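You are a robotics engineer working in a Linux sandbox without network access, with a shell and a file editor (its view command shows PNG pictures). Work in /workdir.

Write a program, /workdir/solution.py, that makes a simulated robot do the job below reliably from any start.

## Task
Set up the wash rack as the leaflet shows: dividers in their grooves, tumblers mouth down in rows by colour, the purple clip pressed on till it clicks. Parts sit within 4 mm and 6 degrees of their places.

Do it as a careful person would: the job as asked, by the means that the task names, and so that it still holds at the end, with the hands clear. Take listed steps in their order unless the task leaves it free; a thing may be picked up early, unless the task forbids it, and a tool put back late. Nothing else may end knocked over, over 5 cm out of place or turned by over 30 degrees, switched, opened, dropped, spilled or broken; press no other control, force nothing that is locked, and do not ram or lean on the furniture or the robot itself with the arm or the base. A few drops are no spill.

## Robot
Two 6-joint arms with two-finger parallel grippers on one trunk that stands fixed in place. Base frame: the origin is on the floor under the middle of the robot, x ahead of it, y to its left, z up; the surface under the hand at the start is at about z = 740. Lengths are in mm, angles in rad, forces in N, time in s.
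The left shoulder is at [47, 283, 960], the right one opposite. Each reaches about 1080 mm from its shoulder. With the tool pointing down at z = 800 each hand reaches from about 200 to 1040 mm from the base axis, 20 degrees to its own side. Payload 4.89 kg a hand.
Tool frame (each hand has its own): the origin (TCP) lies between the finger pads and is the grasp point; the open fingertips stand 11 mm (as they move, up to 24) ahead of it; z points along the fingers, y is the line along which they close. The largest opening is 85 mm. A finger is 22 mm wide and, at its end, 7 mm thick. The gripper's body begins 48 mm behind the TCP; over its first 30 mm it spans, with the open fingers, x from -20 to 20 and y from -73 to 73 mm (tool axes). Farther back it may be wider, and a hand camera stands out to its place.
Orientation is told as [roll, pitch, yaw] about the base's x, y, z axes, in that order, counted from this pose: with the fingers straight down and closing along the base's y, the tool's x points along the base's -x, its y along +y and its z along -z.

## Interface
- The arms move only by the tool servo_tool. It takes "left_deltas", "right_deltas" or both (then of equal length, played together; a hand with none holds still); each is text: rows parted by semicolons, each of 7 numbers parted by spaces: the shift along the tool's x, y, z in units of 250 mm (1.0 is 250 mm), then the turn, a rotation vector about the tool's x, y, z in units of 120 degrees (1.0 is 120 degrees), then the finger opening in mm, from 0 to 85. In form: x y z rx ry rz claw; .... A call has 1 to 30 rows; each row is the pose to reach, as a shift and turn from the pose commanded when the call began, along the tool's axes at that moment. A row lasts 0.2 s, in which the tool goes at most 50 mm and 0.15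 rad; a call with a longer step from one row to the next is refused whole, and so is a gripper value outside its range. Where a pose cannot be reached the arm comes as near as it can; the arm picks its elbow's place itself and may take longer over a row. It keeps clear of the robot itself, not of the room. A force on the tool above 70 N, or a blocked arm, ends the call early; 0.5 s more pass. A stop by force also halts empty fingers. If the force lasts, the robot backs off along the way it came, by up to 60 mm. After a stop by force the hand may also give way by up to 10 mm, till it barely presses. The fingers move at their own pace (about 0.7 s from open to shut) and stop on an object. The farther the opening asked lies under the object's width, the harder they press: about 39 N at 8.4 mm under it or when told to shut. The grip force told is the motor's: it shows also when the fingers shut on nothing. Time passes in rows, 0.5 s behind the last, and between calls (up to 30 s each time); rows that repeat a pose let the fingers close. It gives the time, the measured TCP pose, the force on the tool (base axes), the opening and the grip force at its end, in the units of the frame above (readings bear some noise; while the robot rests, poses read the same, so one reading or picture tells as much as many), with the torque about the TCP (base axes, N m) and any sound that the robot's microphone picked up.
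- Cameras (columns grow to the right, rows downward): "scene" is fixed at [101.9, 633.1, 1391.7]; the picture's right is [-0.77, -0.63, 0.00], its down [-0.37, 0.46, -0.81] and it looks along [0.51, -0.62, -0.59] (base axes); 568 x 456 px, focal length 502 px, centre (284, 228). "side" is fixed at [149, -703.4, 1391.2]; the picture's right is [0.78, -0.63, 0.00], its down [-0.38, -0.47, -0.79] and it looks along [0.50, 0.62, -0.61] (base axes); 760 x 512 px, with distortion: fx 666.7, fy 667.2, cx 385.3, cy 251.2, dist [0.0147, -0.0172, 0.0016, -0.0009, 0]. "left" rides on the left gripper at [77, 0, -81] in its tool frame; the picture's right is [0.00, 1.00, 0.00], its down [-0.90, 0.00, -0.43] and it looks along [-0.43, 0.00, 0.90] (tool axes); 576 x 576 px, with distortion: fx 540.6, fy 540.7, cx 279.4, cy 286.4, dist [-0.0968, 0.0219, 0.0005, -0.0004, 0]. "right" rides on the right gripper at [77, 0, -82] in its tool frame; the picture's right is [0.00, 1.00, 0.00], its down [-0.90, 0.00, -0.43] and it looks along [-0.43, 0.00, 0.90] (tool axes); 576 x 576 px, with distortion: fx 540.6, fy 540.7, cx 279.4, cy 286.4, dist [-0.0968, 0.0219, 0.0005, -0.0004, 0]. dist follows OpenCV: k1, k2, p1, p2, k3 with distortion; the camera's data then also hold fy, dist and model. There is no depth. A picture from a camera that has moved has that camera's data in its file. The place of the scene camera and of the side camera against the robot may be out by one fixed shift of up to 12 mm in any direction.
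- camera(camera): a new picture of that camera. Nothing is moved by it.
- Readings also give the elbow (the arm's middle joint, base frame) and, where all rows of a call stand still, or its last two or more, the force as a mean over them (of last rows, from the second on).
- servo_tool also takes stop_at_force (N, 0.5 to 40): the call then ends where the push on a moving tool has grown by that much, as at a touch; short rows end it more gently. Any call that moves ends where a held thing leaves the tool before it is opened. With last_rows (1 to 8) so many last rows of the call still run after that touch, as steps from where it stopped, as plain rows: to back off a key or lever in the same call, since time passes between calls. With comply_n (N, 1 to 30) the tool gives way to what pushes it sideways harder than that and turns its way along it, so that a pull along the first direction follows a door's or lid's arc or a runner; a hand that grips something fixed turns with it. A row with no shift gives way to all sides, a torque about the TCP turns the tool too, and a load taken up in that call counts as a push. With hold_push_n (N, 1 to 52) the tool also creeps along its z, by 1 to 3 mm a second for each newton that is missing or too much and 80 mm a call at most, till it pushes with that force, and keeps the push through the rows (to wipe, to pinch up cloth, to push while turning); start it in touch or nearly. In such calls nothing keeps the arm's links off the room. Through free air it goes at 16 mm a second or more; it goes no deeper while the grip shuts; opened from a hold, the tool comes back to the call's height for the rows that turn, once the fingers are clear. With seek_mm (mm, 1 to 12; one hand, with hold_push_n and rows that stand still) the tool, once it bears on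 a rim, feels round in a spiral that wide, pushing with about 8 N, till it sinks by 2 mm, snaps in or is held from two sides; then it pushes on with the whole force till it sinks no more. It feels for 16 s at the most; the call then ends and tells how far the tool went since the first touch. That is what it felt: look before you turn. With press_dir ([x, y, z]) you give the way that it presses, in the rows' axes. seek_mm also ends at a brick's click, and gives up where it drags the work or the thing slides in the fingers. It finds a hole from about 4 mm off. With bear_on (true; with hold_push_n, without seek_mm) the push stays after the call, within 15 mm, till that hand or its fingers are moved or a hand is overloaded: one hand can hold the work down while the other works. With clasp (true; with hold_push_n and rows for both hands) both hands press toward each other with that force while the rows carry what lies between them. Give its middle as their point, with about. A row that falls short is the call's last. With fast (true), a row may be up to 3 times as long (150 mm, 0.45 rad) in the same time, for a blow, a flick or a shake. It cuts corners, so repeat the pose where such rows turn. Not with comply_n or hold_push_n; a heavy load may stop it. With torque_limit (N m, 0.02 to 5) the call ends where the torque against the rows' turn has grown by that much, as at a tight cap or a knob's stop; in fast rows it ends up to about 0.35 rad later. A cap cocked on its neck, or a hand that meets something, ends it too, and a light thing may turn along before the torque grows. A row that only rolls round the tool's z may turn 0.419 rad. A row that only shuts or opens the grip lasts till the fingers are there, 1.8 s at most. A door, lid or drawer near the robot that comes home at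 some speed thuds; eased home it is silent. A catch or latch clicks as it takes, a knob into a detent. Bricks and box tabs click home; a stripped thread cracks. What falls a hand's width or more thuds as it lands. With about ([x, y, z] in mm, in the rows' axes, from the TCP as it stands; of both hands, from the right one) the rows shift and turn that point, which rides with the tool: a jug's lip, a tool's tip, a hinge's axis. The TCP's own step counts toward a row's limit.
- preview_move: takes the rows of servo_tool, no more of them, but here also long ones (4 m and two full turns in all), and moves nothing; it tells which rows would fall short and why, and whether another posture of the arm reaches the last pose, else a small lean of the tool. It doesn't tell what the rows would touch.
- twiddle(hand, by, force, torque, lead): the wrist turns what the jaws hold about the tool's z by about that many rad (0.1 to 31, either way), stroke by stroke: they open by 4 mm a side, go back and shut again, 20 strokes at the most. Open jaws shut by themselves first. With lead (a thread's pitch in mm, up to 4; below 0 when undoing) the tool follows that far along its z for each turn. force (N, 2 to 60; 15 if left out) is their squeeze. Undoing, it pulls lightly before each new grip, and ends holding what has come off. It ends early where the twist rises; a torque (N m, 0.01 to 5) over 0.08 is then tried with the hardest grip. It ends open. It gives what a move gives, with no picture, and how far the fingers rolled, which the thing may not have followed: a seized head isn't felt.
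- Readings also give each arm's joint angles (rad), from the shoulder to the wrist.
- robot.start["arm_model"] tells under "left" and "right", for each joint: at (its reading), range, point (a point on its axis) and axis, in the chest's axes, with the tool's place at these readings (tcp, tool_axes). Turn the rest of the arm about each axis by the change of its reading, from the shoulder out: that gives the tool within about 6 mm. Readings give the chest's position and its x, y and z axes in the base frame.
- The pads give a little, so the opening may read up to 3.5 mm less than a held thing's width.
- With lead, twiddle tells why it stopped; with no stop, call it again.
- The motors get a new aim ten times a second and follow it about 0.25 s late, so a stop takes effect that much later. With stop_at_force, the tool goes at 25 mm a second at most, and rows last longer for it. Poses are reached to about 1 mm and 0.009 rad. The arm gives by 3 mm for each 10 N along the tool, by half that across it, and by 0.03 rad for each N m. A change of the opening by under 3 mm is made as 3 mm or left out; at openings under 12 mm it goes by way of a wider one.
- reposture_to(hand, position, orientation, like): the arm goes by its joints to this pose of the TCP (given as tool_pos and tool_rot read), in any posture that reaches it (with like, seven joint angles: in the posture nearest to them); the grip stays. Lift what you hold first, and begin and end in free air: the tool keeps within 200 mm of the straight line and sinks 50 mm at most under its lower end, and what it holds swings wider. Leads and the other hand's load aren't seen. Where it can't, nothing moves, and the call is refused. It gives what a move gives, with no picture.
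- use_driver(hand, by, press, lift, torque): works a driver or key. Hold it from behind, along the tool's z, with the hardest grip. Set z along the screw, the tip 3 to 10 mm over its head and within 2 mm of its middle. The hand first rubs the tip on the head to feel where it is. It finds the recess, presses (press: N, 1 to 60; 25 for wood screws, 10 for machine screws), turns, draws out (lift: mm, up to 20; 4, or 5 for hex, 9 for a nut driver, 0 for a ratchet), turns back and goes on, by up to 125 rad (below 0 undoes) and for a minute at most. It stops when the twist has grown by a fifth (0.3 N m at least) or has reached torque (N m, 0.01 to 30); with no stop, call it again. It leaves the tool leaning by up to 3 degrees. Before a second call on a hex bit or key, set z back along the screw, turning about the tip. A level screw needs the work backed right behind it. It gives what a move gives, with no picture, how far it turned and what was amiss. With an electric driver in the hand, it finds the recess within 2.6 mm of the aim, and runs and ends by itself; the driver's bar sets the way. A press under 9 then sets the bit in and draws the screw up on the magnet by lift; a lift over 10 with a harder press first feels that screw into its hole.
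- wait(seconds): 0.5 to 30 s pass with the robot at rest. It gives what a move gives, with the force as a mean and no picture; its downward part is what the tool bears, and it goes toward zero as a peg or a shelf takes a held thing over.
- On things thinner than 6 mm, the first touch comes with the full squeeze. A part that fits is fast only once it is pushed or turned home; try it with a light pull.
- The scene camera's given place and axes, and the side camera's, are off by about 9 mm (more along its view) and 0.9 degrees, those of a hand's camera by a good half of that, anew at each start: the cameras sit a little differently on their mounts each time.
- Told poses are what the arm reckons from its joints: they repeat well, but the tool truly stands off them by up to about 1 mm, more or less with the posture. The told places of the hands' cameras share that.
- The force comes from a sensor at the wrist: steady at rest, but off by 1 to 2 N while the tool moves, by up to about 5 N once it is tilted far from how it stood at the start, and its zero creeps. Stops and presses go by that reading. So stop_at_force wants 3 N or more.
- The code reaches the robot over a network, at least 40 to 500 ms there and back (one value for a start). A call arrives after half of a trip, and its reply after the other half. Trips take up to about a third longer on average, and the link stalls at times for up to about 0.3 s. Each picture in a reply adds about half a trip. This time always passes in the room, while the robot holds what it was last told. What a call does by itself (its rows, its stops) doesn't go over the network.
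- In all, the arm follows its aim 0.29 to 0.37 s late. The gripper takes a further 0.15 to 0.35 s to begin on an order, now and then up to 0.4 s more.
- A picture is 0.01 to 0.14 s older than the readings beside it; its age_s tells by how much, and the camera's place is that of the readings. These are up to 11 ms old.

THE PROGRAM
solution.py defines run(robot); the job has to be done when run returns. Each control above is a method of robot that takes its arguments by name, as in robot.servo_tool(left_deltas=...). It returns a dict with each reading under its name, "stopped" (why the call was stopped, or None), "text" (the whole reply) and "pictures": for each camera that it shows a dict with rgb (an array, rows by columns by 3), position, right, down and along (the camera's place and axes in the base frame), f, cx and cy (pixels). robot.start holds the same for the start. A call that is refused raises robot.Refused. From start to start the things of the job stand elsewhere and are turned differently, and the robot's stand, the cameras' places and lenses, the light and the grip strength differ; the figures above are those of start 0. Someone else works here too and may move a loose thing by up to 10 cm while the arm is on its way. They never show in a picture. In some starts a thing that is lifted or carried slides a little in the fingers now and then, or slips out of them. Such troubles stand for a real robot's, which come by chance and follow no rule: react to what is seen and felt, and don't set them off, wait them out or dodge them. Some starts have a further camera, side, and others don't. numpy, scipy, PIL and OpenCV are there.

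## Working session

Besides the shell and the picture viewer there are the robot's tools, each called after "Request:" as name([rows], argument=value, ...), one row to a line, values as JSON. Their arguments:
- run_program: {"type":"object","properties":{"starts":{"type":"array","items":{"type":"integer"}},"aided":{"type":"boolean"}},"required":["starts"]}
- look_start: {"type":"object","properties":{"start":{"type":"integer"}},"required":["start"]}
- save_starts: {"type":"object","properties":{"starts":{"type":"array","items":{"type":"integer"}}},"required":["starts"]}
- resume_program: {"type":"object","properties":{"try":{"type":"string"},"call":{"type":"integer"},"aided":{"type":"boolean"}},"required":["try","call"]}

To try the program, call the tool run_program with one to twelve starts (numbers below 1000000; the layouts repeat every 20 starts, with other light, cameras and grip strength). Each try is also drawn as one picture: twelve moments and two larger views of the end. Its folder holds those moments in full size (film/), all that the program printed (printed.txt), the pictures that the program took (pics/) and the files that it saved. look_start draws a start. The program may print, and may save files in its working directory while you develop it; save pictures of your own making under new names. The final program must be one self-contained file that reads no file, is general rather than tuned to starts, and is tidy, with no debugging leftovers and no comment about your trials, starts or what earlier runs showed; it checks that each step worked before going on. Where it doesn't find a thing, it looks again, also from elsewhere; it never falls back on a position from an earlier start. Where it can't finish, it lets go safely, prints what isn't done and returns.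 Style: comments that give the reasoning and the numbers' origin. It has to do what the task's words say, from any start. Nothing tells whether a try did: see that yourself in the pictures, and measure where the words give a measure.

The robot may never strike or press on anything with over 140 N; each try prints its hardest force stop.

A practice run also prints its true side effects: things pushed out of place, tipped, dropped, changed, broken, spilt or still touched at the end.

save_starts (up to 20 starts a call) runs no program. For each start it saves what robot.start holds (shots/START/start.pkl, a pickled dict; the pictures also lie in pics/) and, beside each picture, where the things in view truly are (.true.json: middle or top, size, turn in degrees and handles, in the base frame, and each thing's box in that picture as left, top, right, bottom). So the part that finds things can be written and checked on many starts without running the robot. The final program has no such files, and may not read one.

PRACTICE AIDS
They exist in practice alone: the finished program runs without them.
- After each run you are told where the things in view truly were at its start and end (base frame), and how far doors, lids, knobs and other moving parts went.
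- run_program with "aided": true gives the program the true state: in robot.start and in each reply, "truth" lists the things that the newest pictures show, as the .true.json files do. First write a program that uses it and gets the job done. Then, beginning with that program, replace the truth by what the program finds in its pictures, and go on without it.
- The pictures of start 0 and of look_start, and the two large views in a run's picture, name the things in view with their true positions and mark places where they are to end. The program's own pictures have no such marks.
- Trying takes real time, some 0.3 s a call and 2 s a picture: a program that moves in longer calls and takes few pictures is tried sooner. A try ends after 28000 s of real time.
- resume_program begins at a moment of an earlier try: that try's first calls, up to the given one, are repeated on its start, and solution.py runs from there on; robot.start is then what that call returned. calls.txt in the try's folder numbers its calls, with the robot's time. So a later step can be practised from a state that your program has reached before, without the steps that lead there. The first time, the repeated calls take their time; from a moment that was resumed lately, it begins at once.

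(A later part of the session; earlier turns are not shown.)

```bash
cd /workdir && sed -n 900,1330p solution.py
```

```text
            places = places[parents] + noise[:, :3] * (3 + half.max() / 10)
            turns = turns[parents] * Rotation.from_rotvec(noise[:, 3:] * swing)
        best = Pose(places[0], turns[0].as_matrix()) * Pose(-part.middle)
        fits += [fit_part(part, part.turned(best, flip), views, FREE, (6, 4, 2.5, 1.5)) for flip in part.lookalikes]
    return max(fits, key=lambda fit: fit[1])


# ------------------------------------------------------------------------------------------------------------ The arms

# From arm_model: the arm's links, and the last joint's range less a margin. The radii pad the three wrist joints.
UPPER_AND_FOREARM, WRIST_ASIDE, WRIST_LINK, WRIST_TO_TCP = 817.0, 134.0, 100.0, 242.0
SPIN_LIMIT = 3.054 - 0.1
JOINT_RADII = np.array([60, 70, 85.0])

CLEAR_HEIGHT = 106.0  # 14 mm over the tallest thing that the hands pass, a tumbler in the rack
LET_GO = 12.0  # opening by this much frees a part, and the fingers still miss its neighbours
OPEN = 85.0


class Trouble(Exception):
    """A step did not go as planned; the step is begun anew from a fresh look."""


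class Mislaid(Trouble):
    """A part is not where it was thought to be; it is to be looked for near a point."""

    def __init__(self, part, near, what):
        super().__init__(f"the {part.colour} {part.name} {what}")
        self.part, self.near = part, near


@functools.lru_cache
def hand_points(opening, width):
    """The hand as points in the tool frame while it shuts from an opening to a width, and the room each is to have."""
    inner, tip = opening / 2, tip_reach(width)
    # The camera, what stands out opposite to it, the gripper's body and its neck; then each finger, from its tip up.
    boxes = [((63, -15, -115), (98, 15, -83), 5), ((-55, -20, -120), (-30, 20, -82), 5),
             ((-20, -45, -100), (20, 45, -48), 3), ((-30, -30, -190), (30, 30, -100), 10)]
    for side in (-1, 1):
        boxes += [((-11, side * inner, tip - 6), (11, side * (inner + 7), tip), 0),
                  ((-11, side * inner, tip - 38), (11, side * (inner + 12), tip - 6), 0),
                  ((-20, side * inner, tip - 60), (20, side * (inner + 33), tip - 44), 2),
                  ((-20, side * inner, -80), (20, side * (inner / 2 + 52), tip - 60), 2)]
    points = np.array([(*point, pad) for low, high, pad in boxes for point in lattice(low, high, 5.6 + 2 * pad)])
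    return points[:, :3], points[:, 3]


def way_in(pose):
    """The steepest way up that stays in the plane of the pads: along it the open hand comes and goes."""
    closing = pose.R[:, 1]
    return unit(EZ - closing * closing[2] - 0.01 * pose.R[:, 2])


class Arm:
    """One arm with its camera.

    While it holds a part, held is the part's pose in the tool frame and source a pose to which it can be put back.
    Hindered lists tool poses that have failed since the last part went in; plans keep away from them.
    """

    def __init__(self, robot, name):
        self.robot, self.name = robot, name
        self.side = 1 if name == "left" else -1
        self.base = np.add(robot.start["chest position"], robot.start["arm_model"][name]["point"][0])
        self.mount, self.fix, self.neutral = MOUNT, np.zeros(6), None
        self.opening, self.table = OPEN, TABLE_GUESS
        self.rest = Pose((450, 500 * self.side, 1100), DOWN)  # high before its own shoulder, out of the other's way
        self.part = self.grasp = self.held = self.source = None
        self.hindered = []
        self.read(robot.start)

    def read(self, reply):
        self.reply = reply
        self.pose = Pose(reply[self.name + "_tool_pos"],
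                         Rotation.from_euler("xyz", reply[self.name + "_tool_rot"]).as_matrix() @ DOWN)
        self.gap = float(reply[self.name + "_finger_gap"])

    def posture(self, pose):
        """For a tool pose: reach to spare (mm), the last joint's angle, the arm's heading and the wrist's joints.

        Reach runs out with the arm stretched or folded, and where the tool lines up with the elbow's axis.
        """
        z = pose.R[:, 2]
        wrist = pose.p - WRIST_TO_TCP * z
        out = wrist - self.base
        heading = np.arctan2(out[1], out[0]) + self.side * np.arcsin(min(1, WRIST_ASIDE / np.hypot(*out[:2])))
        across = np.array([-np.sin(heading), np.cos(heading), 0])
        link = unit(np.cross(z, across))
        bend = wrist - WRIST_LINK * link
        end = bend + self.side * WRIST_ASIDE * across
        stretch = np.linalg.norm(end - self.base)
        spare = min(UPPER_AND_FOREARM - stretch, stretch - 220, 1000 * (0.9 - abs(z @ across)))
        spin = np.arctan2(np.cross(link, pose.R[:, 0]) @ z, -link @ pose.R[:, 0])
        return spare, spin, heading, np.array([wrist, bend, end])

    def reaches(self, *poses, spare=8):
        return all(left > spare and abs(spin) < SPIN_LIMIT for left, spin, _, _ in map(self.posture, poses))

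    def heading_to(self, point):
        return self.posture(Pose(point, DOWN))[2]

    def swing_and_yaw(self, pose):
        """A tool's attitude as a swing from straight down and a yaw, the yaw counted as the last joint winds."""
        z = pose.R[:, 2]
        axis = np.cross(-EZ, z)
        swing = axis / max(np.linalg.norm(axis), 1e-9) * np.arccos(np.clip(-z[2], -1, 1))
        level = Rotation.from_rotvec(-swing).as_matrix() @ pose.R @ DOWN
        _, spin, heading, _ = self.posture(pose)
        yaw = np.arctan2(level[1, 0], level[0, 0])
        return np.r_[swing, yaw + 2 * np.pi * round((spin + heading - yaw) / (2 * np.pi))]

    def line(self, start, goal, step):
        """Poses from start to goal, eased at both ends; a row goes step mm at most, and less than its 0.15 rad."""
        a, b = self.swing_and_yaw(start), self.swing_and_yaw(goal)
        rows = max(np.linalg.norm(goal.p - start.p) / step, (np.linalg.norm((b - a)[:3]) + abs(b - a)[3]) / 0.14)
        count = max(1, int(np.ceil(rows)))
        pace = np.ones(count) if count < 2 else np.r_[0.5, np.ones(count - 1), 0.5]
        poses = []
        for share in np.cumsum(pace) / pace.sum():
            mix = a + (b - a) * share
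            poses.append(Pose(start.p + (goal.p - start.p) * share,
                              Rotation.from_rotvec(mix[:3]).as_matrix() @ hand_axes(mix[3])))
        return poses

    def play(self, poses, **options):
        """Runs poses as rows, in calls of under 30; tells why it was stopped, or None. Notices a lost part."""
        for first in range(0, len(poses), 28):
            back = (poses[first - 1] if first else self.pose).inv()
            rows = []
            for pose in poses[first:first + 28]:
                delta = back * pose
                numbers = [*delta.p / 250, *Rotation.from_matrix(delta.R).as_rotvec() / np.radians(120), self.opening]
                rows.append(" ".join(f"{number:.5f}" for number in numbers))
            try:
                self.read(self.robot.servo_tool(**{self.name + "_deltas": "; ".join(rows)}, **options))
            except self.robot.Refused as refusal:
                raise Trouble(f"a move of the {self.name} hand was refused: {refusal}") from refusal
            stopped = self.reply["stopped"]
            if self.part and (self.gap < 0.8 * self.grasp.width - 2 or "left the tool" in (stopped or "")):
                part, self.part = self.part, None
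                raise Mislaid(part, self.pose.p, "slipped out of the hand")
            if stopped:
                return stopped
        return None

    def move(self, *goals, step=40):
        """Through free air along straight lines, with a second go if the hand ends short."""
        for _ in range(2):
            poses = []
            for goal in goals:
                poses += self.line(poses[-1] if poses else self.pose, goal, step)
            stopped = self.play(poses + poses[-1:])
            goals = goals[-1:]
            if stopped:
                break
            if self.pose.gap_to(goals[0])[0] < 5:
                return
        self.hindered.append(goals[0])
        raise Trouble(f"the {self.name} hand was {stopped or 'short of its goal'}")

    def settle(self, goal):
        """Moves there and trims what is left over to less than the 1 mm and 0.009 rad that one move reaches."""
        for _ in range(3):
            self.move(goal, step=25)
            distance, angle = self.pose.gap_to(goal)
            if distance < 0.7 and angle < 0.007:
                break

    def feel(self, goal, force, step=5):
        """Goes slowly towards the goal; tells whether a touch stopped it. Under 4 N the sensor's own error might."""
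        return self.play(self.line(self.pose, goal, step), stop_at_force=force) is not None

    def grip(self, opening):
        self.opening = float(opening)
        self.play([self.pose] * 3)

    def release(self):
        """Opens just enough to free the part and draws back from it."""
        self.part = None
        self.grip(self.grasp.width + LET_GO)
        self.move(self.pose.shifted(45 * way_in(self.pose)), step=15)

    def lifted(self, *poses):
        """The poses raised where need be, so that hand and load clear all on the table in any of their attitudes."""
        points = hand_points(0, 0)[0]
        if self.part:
            points = np.vstack([points, self.held(self.part.points)])
        hanging = max(max(-(points @ pose.R[2]).min(), pose.p[2] - (self.posture(pose)[3][:, 2] - JOINT_RADII).min())
                      for pose in [poses[0], *self.line(poses[0], poses[-1], 100)])
        return [pose.shifted(max(0, self.table + CLEAR_HEIGHT + hanging - pose.p[2]) * EZ) for pose in poses]

    def travel(self, goal, opening=None):
        """Straight up, across and down to the goal, by feel among the things; the fingers move only when up."""
        start, end = self.lifted(self.pose, goal)
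        stops = [start] if start.p[2] > self.pose.p[2] + 2 else []
        if opening not in (None, self.opening):
            if stops:
                self.move(stops.pop())
            self.opening = opening
        low = end.p[2] > goal.p[2] + 2
        self.move(*stops, end if low else goal, step=30 if self.part else 40)
        if low:
            if self.feel(goal, 6):
                self.hindered.append(goal)
                self.move(end, step=15)
                raise Trouble(f"the {self.name} hand met something on its way down")
            self.move(goal)

    def look(self, anchored=True):
        """A new picture. Anchored, it is placed by the tool's reading, so that what is seen and what is done agree."""
        picture = self.robot.camera(camera=self.name)["pictures"][self.name]
        view = View(picture, self.neutral, self.fix, self.gap, self.mount)
        if anchored:
            view.told = view.told.shifted(self.pose.p - view.tool.p)
            view.correct(self.fix)
        return view

    def see_held(self):
        """Looks whether the held part has slid or turned between the pads; gives the picture.

        A divider, edge-on to the camera, does not show that: it is felt in.
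        """
        view = self.look()
        if not isinstance(self.part, Divider):
            in_pads = [6, 0.5, 6, 10, 150, 10]
            seen, agree = fit_part(self.part, view.tool * self.held, [view], in_pads, axes=view.tool.R)
            if agree > PART_FITS:
                self.held = view.tool.inv() * seen
        return view

    def eye_pose(self, target, distance, axes):
        """The tool pose with these axes at which the camera has the target in the middle of its picture."""
        return Pose(target - axes @ (self.mount.p + distance * self.mount.R[:, 2]), axes)

    def viewpoint(self, target, distance, yaw):
        """As eye_pose for a hand pointing down, but leant outwards as far as the arm's reach asks for; or None."""
        out = unit((target - self.base) * [1, 1, 0])
        for lean in np.radians(np.arange(0, 50, 5)):
            pose = self.eye_pose(target, distance, turn(np.cross(out, EZ), lean) @ hand_axes(yaw))
            if self.reaches(pose, spare=15):
                return pose
        return None


class Planner:
    """Chooses how an arm takes and sets down a part among obstacles."""

    def __init__(self, arm, blocks):
        self.arm, self.blocks, self.known = arm, blocks, {}

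    def strain(self, pose, opening, width):
        """How awkward a working pose is; infinite where it is out of reach or the hand would touch something."""
        key = (*np.round(pose.p, 1), *np.round(pose.R, 2).flat, opening, width)
            self.known[key] = self.judge(pose, opening, width)

    def judge(self, pose, opening, width):
        """Strain: 1 for a last joint fully wound, up to 3 for each thing close by, 6 for a level hand.

        A hand that points back at its own shoulder folds the wrist against the forearm, and is let do so only a little.
        """
        arm, z = self.arm, pose.R[:, 2]
        _, spin, heading, joints = arm.posture(pose)
        inward = max(0, -z[0] * np.cos(heading) - z[1] * np.sin(heading))
        points, pads = hand_points(opening, width)
        points, pads = np.vstack([joints, pose(points)]), np.r_[JOINT_RADII, pads]
        if inward > 0.45 or (points[:, 2] - pads).min() < arm.table or not arm.reaches(pose, pose.shifted(105 * EZ)):
            return np.inf
        # Only what is low can touch anything. The fingertips count a second time, on their way in.
        low = points[:, 2] - pads < arm.table + 150
        points, pads = points[low], pads[low]
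        points, pads = np.vstack([points, points[pads == 0] + 30 * way_in(pose)]), np.r_[pads, pads[pads == 0]]
        strain = (spin / np.pi) ** 2 + 6 * (1 + z[2]) + 4 * inward
        strain += 10 * sum(np.less(pose.gap_to(other), (80, 0.35)).all() for other in arm.hindered)
        coarse = np.vstack([points[:3], points[::25]])
        for block in self.blocks:
            if len(points) and block.distance(coarse).min() < 100:
                room = (block.distance(points) - pads).min()
                if room < 1:
                    return np.inf
                strain += 3 * np.exp(-room / 4)
        return strain

    def picks(self, pose, grasps):
        """The grasps that can be had on a part in this pose, each with its strain; the easiest first."""
        picks = [(grasp.cost + self.strain(pose * grasp.pose, grasp.opening, grasp.width), grasp) for grasp in grasps]
        return sorted((pick for pick in picks if pick[0] < np.inf), key=lambda pick: pick[0])

    def carry(self, part, pose, goals, grasps=None):
        """The least strain with which a part gets from a pose to one of the goals, its grasp and goal; or None."""
        least, best = np.inf, None
        for cost, grasp in self.picks(pose, grasps or part.grasps(pose)):
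            if cost >= least:
                break
            for goal in goals:
                total = cost + self.strain(goal * grasp.pose, grasp.width + LET_GO, grasp.width)
                if total < least:
                    least, best = total, (total, grasp, goal)
        return best


# ------------------------------------------------------------------------------------------------------------- The job

KINDS = {"blue": Divider, "yellow": Divider, "purple": Clip, "red": Tumbler, "green": Tumbler, "orange": Tumbler}
CELL = 2 * GROOVE  # from one cell's middle to the next
LEAFLET_BEHIND = 170.0  # the leaflet's easel stands a little farther than this behind the rack's middle


class Place:
    """Where a part of a colour belongs in the rack's frame, and how far beside that it is to go in."""

    def __init__(self, colour, pose, entry=(0, 0, 0)):
        self.colour, self.pose, self.entry = colour, pose, np.array(entry, float)


# The leaflet's steps in its order: blue dividers, yellow ones across them, the clip between the white nubs, then the
# red, the green and, along the clip's wall, the orange row. The clip juts 3.7 mm into its cell, so the tumbler there
# goes in half of that to the other side.
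CLIP_PLACE = Place("purple", Pose((RACK_HALF - RACK_WALL / 2, 0, RACK_HEIGHT)))
PLACES = [*(Place("blue", Pose((0, y, RACK_FLOOR))) for y in (-GROOVE, GROOVE)),
          *(Place("yellow", Pose((x, 0, RACK_FLOOR), turn(EZ, np.pi / 2))) for x in (-GROOVE, GROOVE)),
          CLIP_PLACE,
          *(Place(colour, Pose((x, y, RACK_FLOOR)), (-1.8 * (x > 0 and y == 0), 0, 0))
            for colour, x in (("red", -CELL), ("green", 0), ("orange", CELL)) for y in (-CELL, 0, CELL))]


class Scene:
    """What is known of the things on the table, and the ways of finding out.

    Loose lists the parts outside their places, seated holds the others by place. Slots are the poses in which dividers
    stood in their stand; footing is a list of points under which there is known to be table.
    """

    def __init__(self, robot):
        self.left, self.right = Arm(robot, "left"), Arm(robot, "right")
        self.rack = None
        self.loose, self.seated, self.slots, self.footing = [], {}, [], []

    def use(self, arm):
        """Takes the other arm out of the way, unless that one holds out a part."""
        other = self.right if arm is self.left else self.left
        if other.part is None and other.pose.gap_to(other.rest)[0] > 30:
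            other.travel(other.rest)
        return arm

    def arms_for(self, colour, point):
        """Both arms, first the one on whose side a point is; over the rack, the one that works with this colour."""
        aside = point[1] - self.rack.p[1] + (-170 if KINDS[colour] is Tumbler else 170)
        return (self.left, self.right) if aside > 0 else (self.right, self.left)

    def parts(self):
        """All known parts; the seated ones go where the rack goes."""
        for place, part in self.seated.items():
            part.pose = self.rack * place.pose
        return self.loose + list(self.seated.values())

    def missing(self, colour):
        return sum(place.colour == colour for place in PLACES) > sum(part.colour == colour for part in self.parts())

    def blocks(self, but=None):
        others = [part.block() for part in self.parts() if part is not but]
        return rack_blocks(self.rack) + stand_blocks(self.slots) + others

    def in_rack(self, point, margin=0):
        return np.abs(self.rack.inv()(point)[:2]).max() < RACK_HALF + margin

    def on_table(self, point, margin):
        """Whether a point is among, or within a margin of, things that were seen standing on the table."""
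        hull = cv2.convexHull(np.float32(self.footing)[:, :2].copy())
        return cv2.pointPolygonTest(hull, tuple(point[:2]), True) > -margin

    def free_spots(self, part, room):
        """Spots just over the table with this much room, well short of the leaflet; those near a part first."""
        offsets = [(x, y, self.rack.p[2] + 1.5) for x in range(-300, 301, 20) for y in range(-600, 601, 20)]
        grid = part.centre * [1, 1, 0] + offsets
        grid = grid[np.min([block.distance(grid) for block in self.blocks(part)], axis=0) > room]
        spots = []
        for spot in sorted(grid, key=lambda spot: np.linalg.norm(spot - part.centre)):
            if (spot[0] < self.rack.p[0] + 60 and not self.in_rack(spot) and self.on_table(spot, 1)
                    and all(np.linalg.norm(spot - other) > 50 for other in spots)):
                spots.append(spot)
        return spots

    def look_at(self, arm, spot, distance, swing=0.0):
        """A picture of a spot from above, or None where the arm cannot get there."""
        pose = arm.viewpoint(spot, distance, arm.heading_to(spot) + swing)
        if pose is None:
            return None
        self.use(arm).travel(pose, None if arm.part else OPEN)
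        return arm.look()

    def survey(self):
        """Finds the rack, calibrates both cameras on it and notes what stands on either side of it."""
        # From high up the table fills most of the picture, which gives each camera its neutral colour.
        for arm, y in ((self.right, -330), (self.left, 60)):
            arm.neutral = None
            self.use(arm).travel(Pose((560, y, 1220), DOWN), OPEN)
            view = arm.look()
            arm.neutral, arm.fix = view.neutral, match_fingers([view])[0]
        view.correct(arm.fix)
        # What looks like the rack from afar is checked from close by. Failing that, other parts of the table are tried.
        for spot in ((700, 0), (650, 200), (650, -200), (850, 0), (550, 0)):
            rough, _ = find_rack(view, arm.table, view.on_level(view.centre, arm.table)[0], 230, calibrated=False)
            close = self.look_at(arm, rough(30 * EZ), 400)
            self.rack, agree = find_rack(close, arm.table, rough.p, 90, calibrated=False) if close else (None, 0)
            if agree > RACK_FITS:
                break
            view = self.look_at(arm, np.array([*spot, arm.table]), 520) or view
        else:
            raise Trouble("the rack was not found")
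        views = self.calibrate(self.left)
        scores = nub_scores(self.rack, views)
        if np.diff(np.sort(scores))[-1] < 0.5:
            raise Trouble("the rack's white nubs were not found")
        self.rack = self.rack * spins(4)[scores.argmax()]
        self.calibrate(self.right)
        # A first look to either side; whatever it misses is hunted for.
        for colour, aside in (("red", -300), ("blue", 330)):
            self.take_stock(colour, self.rack.p + aside * EY)
        self.footing = [self.rack([x, y, 0]) for x in (-RACK_HALF, RACK_HALF) for y in (-RACK_HALF, RACK_HALF)]
        self.footing += [point for part in self.loose for point in part.pose(part.probe[::4])]

    def calibrate(self, arm):
        """Calibrates an arm's camera on the rack, from three sides and from close by; gives the pictures."""
        heading, views, mounts = self.use(arm).heading_to(self.rack.p), {}, []
        for distance, yaw in ((350, 0), (330, 1.4), (220, 0.5), (330, -1.4)):
            pose = arm.viewpoint(self.rack(30 * EZ), distance, heading + yaw)
            if pose is None:
                raise Trouble(f"the rack is out of the {arm.name} arm's reach")
            arm.travel(pose)
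```

```bash
cd /workdir && sed -n 1330,1580p solution.py
```

```text
            arm.travel(pose)
            views[distance, yaw] = arm.look(anchored=False)
            mounts.append(arm.pose.inv() * views[distance, yaw].told)
        views = [views[key] for key in sorted(views)]
        arm.mount = Pose(np.mean([mount.p for mount in mounts], 0),
                         Rotation.from_matrix([mount.R for mount in mounts]).mean().as_matrix())
        for view in views:
            view.mount = arm.mount
        found = calibrate(views, self.rack)
        if found is None:
            raise Trouble(f"the {arm.name} camera could not be calibrated on the rack")
        arm.fix, self.rack = found
        arm.table = self.rack.p[2]
        return views

    def renew_rack(self, arm, view, radius=0):
        """Fits the rack to a picture, if need be anywhere within a radius.

        Tells whether that worked with the rack near the picture's middle, as only there the fit is exact.
        """
        prior = Pose([*self.rack.p[:2], arm.table], self.rack.R)
        rack, agree = fit_rack(prior, view) if radius else fit_rack(prior, view, (1.3, 1.2))
        if agree < 0.8 and radius:
            rack, agree = max((rack, agree), find_rack(view, arm.table, prior.p, radius), key=lambda fit: fit[1])
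        rack = facing_like(rack, prior)
        if agree < RACK_FITS or rack.gap_to(prior)[0] > 2 + 2 * radius:
            return False
        self.rack = rack
        return rack.gap_to(prior)[0] < 25

    def see_rack(self, arm):
        """Looks at the rack from above and renews its pose, which someone may have changed; gives the picture."""
        for distance, swing in ((330, 0), (430, 0), (330, 0), (400, 0.8), (400, -0.8), (330, 0)):
            view = self.look_at(arm, self.rack(30 * EZ), distance, swing)
            if view and self.renew_rack(arm, view, 130):
                return view
        raise Trouble("the rack was not found")

    def take_stock(self, colour, spot):
        """Looks over a spot and renews the list of loose parts of that colour's kind there."""
        kind, arm = KINDS[colour], self.arms_for(colour, spot)[0]
        view = self.look_at(arm, np.r_[spot[:2], arm.table], 480)
        if view is None:
            return
        # Strays stay on the list if they are still there, and so does what the picture does not cover.
        unseen = []
        for part in [part for part in self.loose if isinstance(part, kind)]:
            if not part.standing and fit_part(part, part.pose, [view], [2, 2, 1, 0, 0, 0], (4, 2))[1] > 0.3:
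                blank_out(view, part.colour, [part])
                continue
            self.loose.remove(part)
            if view.shows(view.project(part.pose(part.probe))).mean() < 0.8:
                unseen.append(part)
        found = []
        for shade in [shade for shade in KINDS if KINDS[shade] is kind]:
            finder, level = (standing_tumblers, 0) if kind is Tumbler else (standing_dividers, STAND_FLOOR)
            found += [(kind(shade, pose), agree) for pose, agree in finder(kind(shade), view, arm.table + level)
                      if not self.in_rack(pose.p, 15) and np.linalg.norm(pose.p - self.rack.p) < 650]
        # At the picture's edge two parts in line can pass for a third, so what was known ranks above a poor fit.
        for part, _ in sorted(found + [(part, 0.85) for part in unseen], key=lambda fit: -fit[1]):
            taken = any(np.linalg.norm(part.centre - other.centre) <= 35 for other in self.parts())
            if self.missing(part.colour) and not taken:
                part.standing = part.standing or part not in unseen
                self.loose.append(part)
        if kind is Divider:
            for part, _ in found:
                self.slots = [slot for slot in self.slots if slot.gap_to(part.pose)[0] > 30] + [part.pose]

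    def hunt(self, colour, near=None):
        """Finds a part that is not on the list, in whatever attitude: first near a point, then all over the table."""
        part = KINDS[colour](colour)
        side = -1 if isinstance(part, Tumbler) else 1
        spots = [] if near is None else [(np.r_[near[:2], self.rack.p[2]], 0)]
        # A picture covers some 400 mm. The table is gone over from three directions, to see behind things.
        spots += [(self.rack.p + (x, side * y, 0), swing) for x, swing in ((-60, 0), (30, 1), (-120, -1))
                  for y in (280, 500, 0, -280, -500)]
        for spot, swing in spots:
            view = self.look_at(self.arms_for(colour, spot)[0], spot, 450, swing)
            if view is None:
                continue
            blank_out(view, colour, self.parts())
            patches = [view.on_level(uv.mean(0), spot[2] + 30)[0] for uv in blobs(view, colour, part.least_area)]
            for point in [point for point in patches if np.linalg.norm(point - spot) < 280][:2]:
                if self.locate(part, point):
                    return part
        raise Trouble(f"one {colour} {part.name} is nowhere to be seen")

    def locate(self, part, point):
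        """Looks at a point from three sides for a part's pose; puts the part on the list if it is there."""
        arm, views = self.arms_for(part.colour, point)[0], []
        for swing in (-1.1, 0, 1.1):
            yaw = arm.heading_to(point) + swing
            pose = arm.eye_pose(point, part.view_distance, hand_axes(yaw, 0.2))
            if not arm.reaches(pose):
                pose = arm.viewpoint(point, part.view_distance, yaw)
            if pose:
                self.use(arm).travel(arm.lifted(pose)[0], OPEN)
                views.append(arm.look())
                blank_out(views[-1], part.colour, self.parts())
                views[-1].blocks = self.blocks()
        part.pose, agree = search_pose(part, views, point) if len(views) > 1 else (None, 0)
        if agree < PART_FITS:
            return False
        part.tidy_pose(arm.table)
        if part.pose(part.points)[:, 2].min() < arm.table + 4:
            self.footing.append(part.centre)
        self.loose.append(part)
        return True


class Job(Scene):
    """The steps of the work. Each does one thing and leaves the lists true, so that the next can be chosen anew."""

    def __init__(self, robot):
        super().__init__(robot)
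        self.clicked, self.mislaid, self.pushes = False, None, []

    def next_step(self):
        """The first thing that is still to be done, as a method and its arguments; None when all is done."""
        if not self.footing:
            return (self.survey,)
        for place in PLACES:
            if place not in self.seated:
                return self.fill, place
            if place is CLIP_PLACE and not self.clicked:
                return (self.press_clip,)
        return None

    def forget(self, part, near):
        """Takes a part off the lists; it will be looked for near a point."""
        self.mislaid = part.colour, near
        self.loose = [other for other in self.loose if other is not part]
        self.seated = {place: other for place, other in self.seated.items() if other is not part}

    def recover(self, trouble):
        """Empties the hands: a part goes back to where it came from, or failing that onto what is right below."""
        if isinstance(trouble, Mislaid):
            self.forget(trouble.part, trouble.near)
        for arm in (self.left, self.right):
            if part := arm.part:
                with contextlib.suppress(Trouble):
                    self.set_down(self.use(arm), arm.source)
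                with contextlib.suppress(Trouble):
                    if arm.part:
                        arm.feel(arm.pose.shifted((arm.table - arm.pose.p[2]) * EZ), 4)
                        arm.release()
                self.forget(part, arm.pose.p)

    def goals(self, part, place):
        """The poses in which a part can be let go in a place."""
        return [(self.rack * place.pose * spin).shifted(part.proud * EZ) for spin in part.symmetry]

    def fill(self, place):
        """Brings a part to a place, or one step nearer to that."""
        kind = KINDS[place.colour]
        if self.mislaid:
            (colour, near), self.mislaid = self.mislaid, None
            if self.adopt(self.hunt(colour, near)):
                return
        wanted = [part.centre for part in self.loose if part.colour == place.colour and part.standing]
        if wanted:
            self.take_stock(place.colour, np.mean(wanted, 0))
        # A hand that fetches a stray may come low among the tumblers, and they may have been moved meanwhile.
        for spot in [part.centre for part in self.loose if isinstance(part, kind) and not part.standing]:
            self.take_stock("red", spot)
        # Every part has to be known before a hand goes down, as one that is not might be in its way.
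        for colour in KINDS:
            while self.missing(colour):
                if self.adopt(self.hunt(colour)):
                    return
        for part in self.loose:
            if isinstance(part, kind) and not part.upright and kind is not Divider:
                if not self.stand_up(part):
                    self.make_room(part)
                return
        # A part that has strayed goes first: it may lie in the others' way.
        parts = [part for part in self.loose if part.colour == place.colour]
        parts = [part for part in parts if not part.standing] or parts
        plans = [(plan[0] + 3 * rank, arm, part, *plan[1:]) for part in parts
                 for rank, arm in enumerate(self.arms_for(part.colour, part.centre))
                 if (plan := Planner(arm, self.blocks(part)).carry(part, part.pose, self.goals(part, place)))]
        cost, arm, part, grasp, goal = min(plans, key=lambda p: p[0], default=(np.inf, None, parts[0], None, None))
        # Above this strain the hand lies nearly level, with the wrist down among the other things.
        if cost > 11 and kind is Divider and not part.upright:
            vacant = [other for other in PLACES if other.colour == part.colour and other not in self.seated]
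            if any(self.hand_over(part, other) for other in vacant):
                return
        if arm is None:
            self.make_room(part)
            return
        self.take(arm, part, grasp)
        self.insert(arm, place, goal)

    def take(self, arm, part, grasp):
        """Makes sure of a part's pose from just above it, grips it and lifts it clear."""
        target = part.pose * grasp.pose
        eye, keep = target.shifted(60 * way_in(target)), None
        if isinstance(part, Divider) and part.upright:
            # A divider is seen from high enough to show both ends of its upper edge.
            axes = hand_axes(np.arctan2(-target.R[1, 0], -target.R[0, 0]), -0.26)
            high = Pose(part.centre + 45 * unit(target.R[:, 0] * [1, 1, 0]) + 275 * EZ - axes @ arm.mount.p, axes)
            eye, keep = high if arm.reaches(high) else eye, above(40)
        self.use(arm).travel(eye, grasp.opening)
        view = arm.look()
        view.blocks = self.blocks(part)
        blank_out(view, part.colour, self.seated.values())
        spreads, axes = [3, 3, 1, 0, 0, 20], np.eye(3)
        edge_on = grasp.width < 10 and not part.upright
        if part.upright:
            spreads = [10, 10, 1, 0, 0, 100 * (not isinstance(part, Tumbler))]
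        elif edge_on:
            # A divider seen edge-on shows only how far it is off across its faces; what it leans on may even hide it.
            spreads, axes = [0, 6, 0, 30, 0, 100], part.pose.R
        pose, agree = fit_part(part, part.pose, [view], spreads, (6, 3, 1.5), keep, axes)
        if agree > PART_FITS:
            part.pose, target = pose, pose * grasp.pose
        elif not edge_on:
            raise Mislaid(part, part.centre, "is not where it was")
        arm.settle(target.shifted(40 * way_in(target)))
        blocked = arm.feel(target, 5) and arm.pose.gap_to(target)[0] > 2.5
        if not blocked:
            arm.grip(0)
        # The pads give by up to 3.5 mm, which is still less than a divider is thick.
        if blocked or abs(arm.gap - grasp.width) > 3.6:
            arm.hindered.append(target)
            arm.grip(grasp.opening)
            arm.move(target.shifted(60 * way_in(target)), step=15)
            raise Mislaid(part, part.centre, "could not be reached round" if blocked else "was not between the fingers")
        # The pads centre the part along the closing line; in their plane it sits off by what the hand has missed.
        miss = arm.pose.inv() * target
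        miss = Pose(miss.p * [1, 0, 1], turn(EY, Rotation.from_matrix(miss.R).as_rotvec()[1]))
        arm.part, arm.grasp, arm.held, arm.source = part, grasp, miss * grasp.pose.inv(), part.pose
        self.loose.remove(part)
        arm.move(*arm.lifted(arm.pose), step=12)

    def set_down(self, arm, pose):
        """Lowers the held part until it bears on something at about this pose, and lets go."""
        target = pose * arm.held.inv()
        arm.travel(target.shifted(arm.part.hover * EZ))
        arm.feel(target.shifted(-4 * EZ), 4)
        arm.release()

    def insert(self, arm, place, goal):
        """Carries the held part over its place (at the pose goal), feels it in, lets go and checks how it sits."""
        part, goal = arm.part, self.rack.inv() * goal

        def at(height, aside=np.zeros(3)):
            return self.rack * goal.shifted(aside + height * EZ) * arm.held.inv()
        arm.travel(*arm.lifted(at(0)))
        if not self.renew_rack(arm, arm.see_held()):
            self.see_rack(arm)
```

```bash
cd /workdir && sed -n 1580,1812p solution.py
```

```text
            self.see_rack(arm)
            if not arm.reaches(at(0), at(100)):
                raise Trouble("the rack has been moved out of this grasp's reach")
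            arm.travel(*arm.lifted(at(0)))
            arm.see_held()
        for shift in part.shifts:
            aside = place.entry + goal.R @ shift
            if arm.pose.p[2] > at(part.hover + 3).p[2]:
                arm.feel(at(part.hover, aside), 5)
            arm.settle(at(part.hover, aside))
            # Once a tumbler's mouth is well inside the cell, it goes on to the cell's middle.
            if aside.any() and isinstance(part, Tumbler) and not arm.feel(at(25, aside), 5):
                aside = np.zeros(3)
            arm.feel(at(-2, aside), part.force)
            if 2.5 < arm.pose.p[2] - at(0).p[2] < part.entered:
                arm.feel(at(-2, aside), 16)
            if arm.pose.p[2] - at(0).p[2] < part.slack:
                arm.release()
                self.seated[place], arm.hindered = part, []
                self.inspect(arm)
                return
            arm.move(at(part.hover, aside), step=12)
            arm.see_held()
        raise Trouble(f"the {part.colour} {part.name} does not go in")

    def inspect(self, arm):
        """Checks the tops of the seated parts of the latest kind, with 1 mm to spare of the 4 mm allowed."""
        view = self.see_rack(arm)
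        latest = self.parts()[-1]
        for part in reversed([part for part in self.seated.values() if type(part) is type(latest)]):
            view.blocks, top = self.blocks(part), above(part.points[:, 2].max() - 13)
            spreads = [5, 5, 0.5 if isinstance(part, Tumbler) else 3, 0, 0, 0]
            pose, agree = fit_part(part, part.pose, [view], spreads, (5, 3, 2), top, self.rack.R)
            offset = self.rack.R.T @ (pose.p - part.pose.p)
            # A part that has passed before needs only to be seen in part: its neighbours now blur its outline.
            if agree < (0.5 if part is latest else 0.25) or np.hypot(*offset[:2]) > 3 or offset[2] > 3.5 + part.proud:
                raise Mislaid(part, part.centre, "does not sit in its place")

    def press_clip(self):
        """Presses the clip home with the shut fingertips and listens for the click."""
        clip = self.seated[CLIP_PLACE]
        top, options = self.rack(CLIP_PLACE.pose(CLIP_HALF * EZ)), []
        for rank, arm in enumerate((self.left, self.right)):
            planner, out = Planner(arm, self.blocks(clip)), unit((top - arm.base) * [1, 1, 0])
            for lean, spin in itertools.product(np.radians([0, 8, 16, 24, 32]), spins(4)):
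                # A hand that has to lean to get there presses with the low edge of its tips (22 by 14 mm together).
                axes = turn(np.cross(out, EZ), lean) @ self.rack.R @ spin.R @ DOWN
                edge = axes[:, :2] @ (np.array([11, 7]) * np.clip(-8 * axes[2, :2], -1, 1))
                pose = Pose(top - edge - tip_reach(0) * axes[:, 2], axes)
                crosswise = abs(axes[:, 0] @ self.rack.R[:, 0])
                options.append((planner.strain(pose, 0, 0) + 3 * rank + 0.3 * crosswise, arm, pose))
        strain, arm, pose = min(options, key=lambda option: option[0])
        if strain == np.inf:
            raise Trouble("the clip is out of reach")
        self.use(arm).travel(pose.shifted(25 * EZ), 0)
        arm.settle(pose.shifted(20 * EZ))
        touched = arm.feel(pose.shifted(-3 * EZ), 5, 3)
        heard = arm.reply["text"]
        # Push fits take up to 30 N, and the force sensor may be 5 N off.
        for force in (36, 50):
            if touched and "snap" not in heard:
                arm.play([arm.pose] * 8, hold_push_n=force, press_dir=(-arm.pose.R[2]).tolist())
                heard += arm.reply["text"]
        arm.move(pose.shifted(40 * EZ), step=15)
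        self.inspect(arm)
        if "snap" not in heard:
            raise Trouble("the clip has not clicked")
        self.clicked = True

    def adopt(self, part):
        """Counts a part that was found within 2.5 mm and 4 degrees of a vacant place of its own as seated there."""
        for place in PLACES:
            if place.colour == part.colour and place not in self.seated:
                offset = (self.rack * place.pose).inv() * part.pose
                turned = 0 if isinstance(part, Tumbler) else min(offset.gap_to(spin)[1] for spin in part.symmetry)
                if (np.hypot(*offset.p[:2]) < 2.5 and -3 < offset.p[2] < 2.5 + part.proud
                        and offset.R[2, 2] > np.cos(0.07) and turned < 0.07):
                    self.loose.remove(part)
                    self.seated[place] = part
                    return True
        return False

    def shift(self, part, goals):
        """Sets a loose part down in one of the poses goals(planner); tells whether there was a way to."""
        for arm in self.arms_for(part.colour, part.centre):
            planner = Planner(arm, self.blocks(part))
            if plan := planner.carry(part, part.pose, goals(planner)):
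                _, grasp, goal = plan
                self.take(arm, part, grasp)
                self.set_down(arm, goal)
                self.forget(part, goal(part.middle))
                return True
        return False

    def stand_up(self, part):
        """Stands a fallen part on a bare spot; tells whether that or a step towards it could be done.

        Where no grasp allows it at once, the part is first laid down the right way round, or just got out of the rack.
        """
        spots = self.free_spots(part, np.ptp(part.points[:, 2]) / 2 + 20)[:10]
        standing = [part.resting(spot, spin.R) for spot in spots for spin in spins(12)]
        lying = [part.resting(spot, spin.R @ part.lying) for spot in spots[:5] for spin in spins(8)]
        as_it_is = [part.resting(spot, spin.R @ part.pose.R) for spot in spots[:3] for spin in spins(4)]
        return (self.shift(part, lambda planner: standing)
                or self.shift(part, lambda planner: [pose for pose in lying if planner.carry(part, pose, standing)])
                or self.in_rack(part.centre) and self.shift(part, lambda planner: as_it_is))

    def hand_over(self, part, place):
        """Lifts a lying divider by its long edges; the other hand takes it by its faces and puts it in its place."""
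        arms = self.arms_for(part.colour, part.centre)
        for giver, taker in (arms, arms[::-1]):
            # Tilted half way, the divider is taken from above by both hands, which stand square to each other.
            axes = turn(EZ, np.pi * (taker is self.left)) @ turn(EX, np.pi / 4)
            meeting = Pose((650, self.rack.p[1], giver.table + 200), axes)
            first = Planner(giver, self.blocks(part)).carry(part, part.pose, [meeting], part.edge_grasps(part.pose))
            if first is None:
                continue
            # Each hand's body is 40 mm wide.
            apart = [grasp for grasp in part.grasps(meeting) if abs(grasp.pose.p[0] - first[1].pose.p[0]) > 65]
            if second := Planner(taker, self.blocks(part)).carry(part, meeting, self.goals(part, place), apart):
                _, grasp, goal = second
                self.take(giver, part, first[1])
                giver.travel(meeting * giver.held.inv())
                part.pose = giver.pose * giver.held
                self.loose.append(part)
                self.take(taker, part, grasp)
                taker.source = goal
                giver.release()
                self.insert(self.use(taker), place, goal)
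                return True
        return False

    def can_take(self, part, pose, blocks):
        grasps = part.grasps(pose) + (part.edge_grasps(pose) if isinstance(part, Divider) else [])
        return any(Planner(arm, blocks).picks(pose, grasps) for arm in (self.left, self.right))

    def make_room(self, stray):
        """For a part that cannot be taken: moves a tumbler out of the hand's way, or pushes the part into the open."""
        def apart(point):
            return np.linalg.norm(point - stray.centre)
        near = [part for part in self.loose
                if isinstance(part, Tumbler) and part.upright and part is not stray and apart(part.centre) < 160]
        for part in sorted(near, key=lambda part: apart(part.centre)):
            goals = [Pose(spot, part.pose.R) for spot in self.free_spots(part, 50) if apart(spot) > 170]
            if self.shift(part, lambda planner: goals[:4]):
                return
        blocks, moves = self.blocks(stray), []
        bulk = stray.pose(lattice(stray.points.min(0), stray.points.max(0), 7))
        bulk = bulk[stray.block().distance(bulk) < 0.1]
        farthest = max(bulk[:, 0].max(), self.rack.p[0] + LEAFLET_BEHIND)

        def room(move):
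            return np.min([block.distance(bulk + move) for block in blocks], axis=0)
        for distance, way in itertools.product((35, 60, 100, 150), stray.ways()):
            # A part may graze something on its way: it is then turned aside.
            buried = [(room(along * way) == 0).mean() for along in range(0, distance + 10, 10)]
            if (max(buried) < buried[0] + 0.02 and self.on_table(stray.centre + distance * way, 30)
                    and bulk[:, 0].max() + distance * way[0] <= farthest):
                moves.append(distance * way)
        # Best is a short push into the open and towards the robot, after which the part can be taken.
        # Any other may still make a leaning part fall flat, or bring it to where a second push will do.
        moves.sort(key=lambda move: np.linalg.norm(move) / 20 + move[0] / 30 - room(move).clip(0, 40).mean())
        sure = (move for move in moves if self.can_take(stray, stray.pose.shifted(move), blocks))
        for move in itertools.chain(sure, moves):
            # A push that has left the part where it was is not made again.
            mark = np.r_[stray.centre, move]
            if all(np.linalg.norm(mark - made) > 8 for made in self.pushes) and self.push(stray, move):
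                self.pushes.append(mark)
                return
        raise Mislaid(stray, stray.centre, "cannot be taken where it lies")

    def push(self, part, move):
        """Pushes a part along with the shut fingertips; tells whether the hand had room for that."""
        way, distance = unit(move), np.linalg.norm(move)
        heights, (points, pads) = part.pose(part.points)[:, 2], hand_points(0, 0)
        # From behind; a flat part with no room there is pressed on and dragged, as the pads grip better than it.
        holds = [(part.centre[2] - depth, False, -depth / 10)
                 for depth in (14, 7, 1, -5) if depth > -np.ptp(heights) / 4]
        if np.ptp(heights) < 32:
            holds.append((min(heights.max() + 2, part.centre[2] + 9), True, 3))
        options, backs = [], np.arange(130, 0, -2)[:, None, None] * way
        for arm in (self.left, self.right):
            planner, out = Planner(arm, self.blocks(part)), unit((part.centre - arm.base) * [1, 1, 0])
            for lean, spin, (height, drags, cost) in itertools.product((0, 0.25, 0.5), spins(4), holds):
                axes = turn(np.cross(out, EZ), lean) @ spin.R @ hand_axes(np.arctan2(way[1], way[0]))
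                tips = np.r_[part.centre[:2], max(height, arm.table + 0.5) + np.abs(axes[2, :2]) @ (11, 7)]
                start = Pose(tips - tip_reach(0) * axes[:, 2], axes)
                if not drags:
                    # Even 2.5 mm higher, the fingers have to meet the part; they start 7 mm short of it.
                    fingers = start(points[pads == 0]) + 2.5 * EZ - backs
                    gaps = part.block().distance(np.vstack(fingers)).reshape(len(backs), -1).min(1)
                    if gaps.min() > 0:
                        continue
                    start = start.shifted(-backs[np.argmax(gaps < 7), 0])
                path = [start.shifted(along * way) for along in np.linspace(0, distance + 6, 6)]
                options.append((cost + max(planner.strain(pose, 0, 0) for pose in path), arm, path, drags))
        strain, arm, path, drags = min(options, key=lambda option: option[0], default=[np.inf] * 4)
        if strain == np.inf:
            return False
        self.use(arm).travel(path[0].shifted(60 * EZ), 0)
        arm.feel(path[0].shifted(-15 * drags * EZ), 4)
        end = arm.pose.shifted(path[-1].p - path[0].p)
        if drags:
            arm.play([arm.pose] * 4 + arm.line(arm.pose, end, 5), hold_push_n=8, press_dir=(-arm.pose.R[2]).tolist())
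        else:
            arm.feel(end, 6)
            arm.move(arm.pose.shifted(-8 * way))
        arm.move(arm.pose.shifted(60 * EZ), step=15)
        self.forget(part, part.centre + move)
        return True


def run(robot):
    """Works step by step until the rack is set up or no step helps any more, and leaves the hands empty and clear."""
    job, rounds, troubles = Job(robot), collections.Counter(), collections.Counter()
    # A step may take many rounds, as when fallen parts are stood up first; the same trouble five times ends the work.
    while (step := job.next_step()) and rounds[step] < 25 and max(troubles.values(), default=0) < 5:
        rounds[step] += 1
        action, *arguments = step
        try:
            action(*arguments)
        except (Trouble, np.linalg.LinAlgError) as trouble:
            print("Trouble:", trouble)
            troubles[step, str(trouble)] += 1
            job.recover(trouble)
    for arm in (job.left, job.right):
        try:
            arm.travel(arm.rest, OPEN)
        except Trouble as trouble:
            print("Trouble:", trouble)
    undone = [f"{place.colour} {KINDS[place.colour].name}" for place in PLACES if place not in job.seated]
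    undone += [] if job.clicked else ["the clip's click"]
    print("Not done: " + ", ".join(undone) if undone else "The rack is set up.")
```

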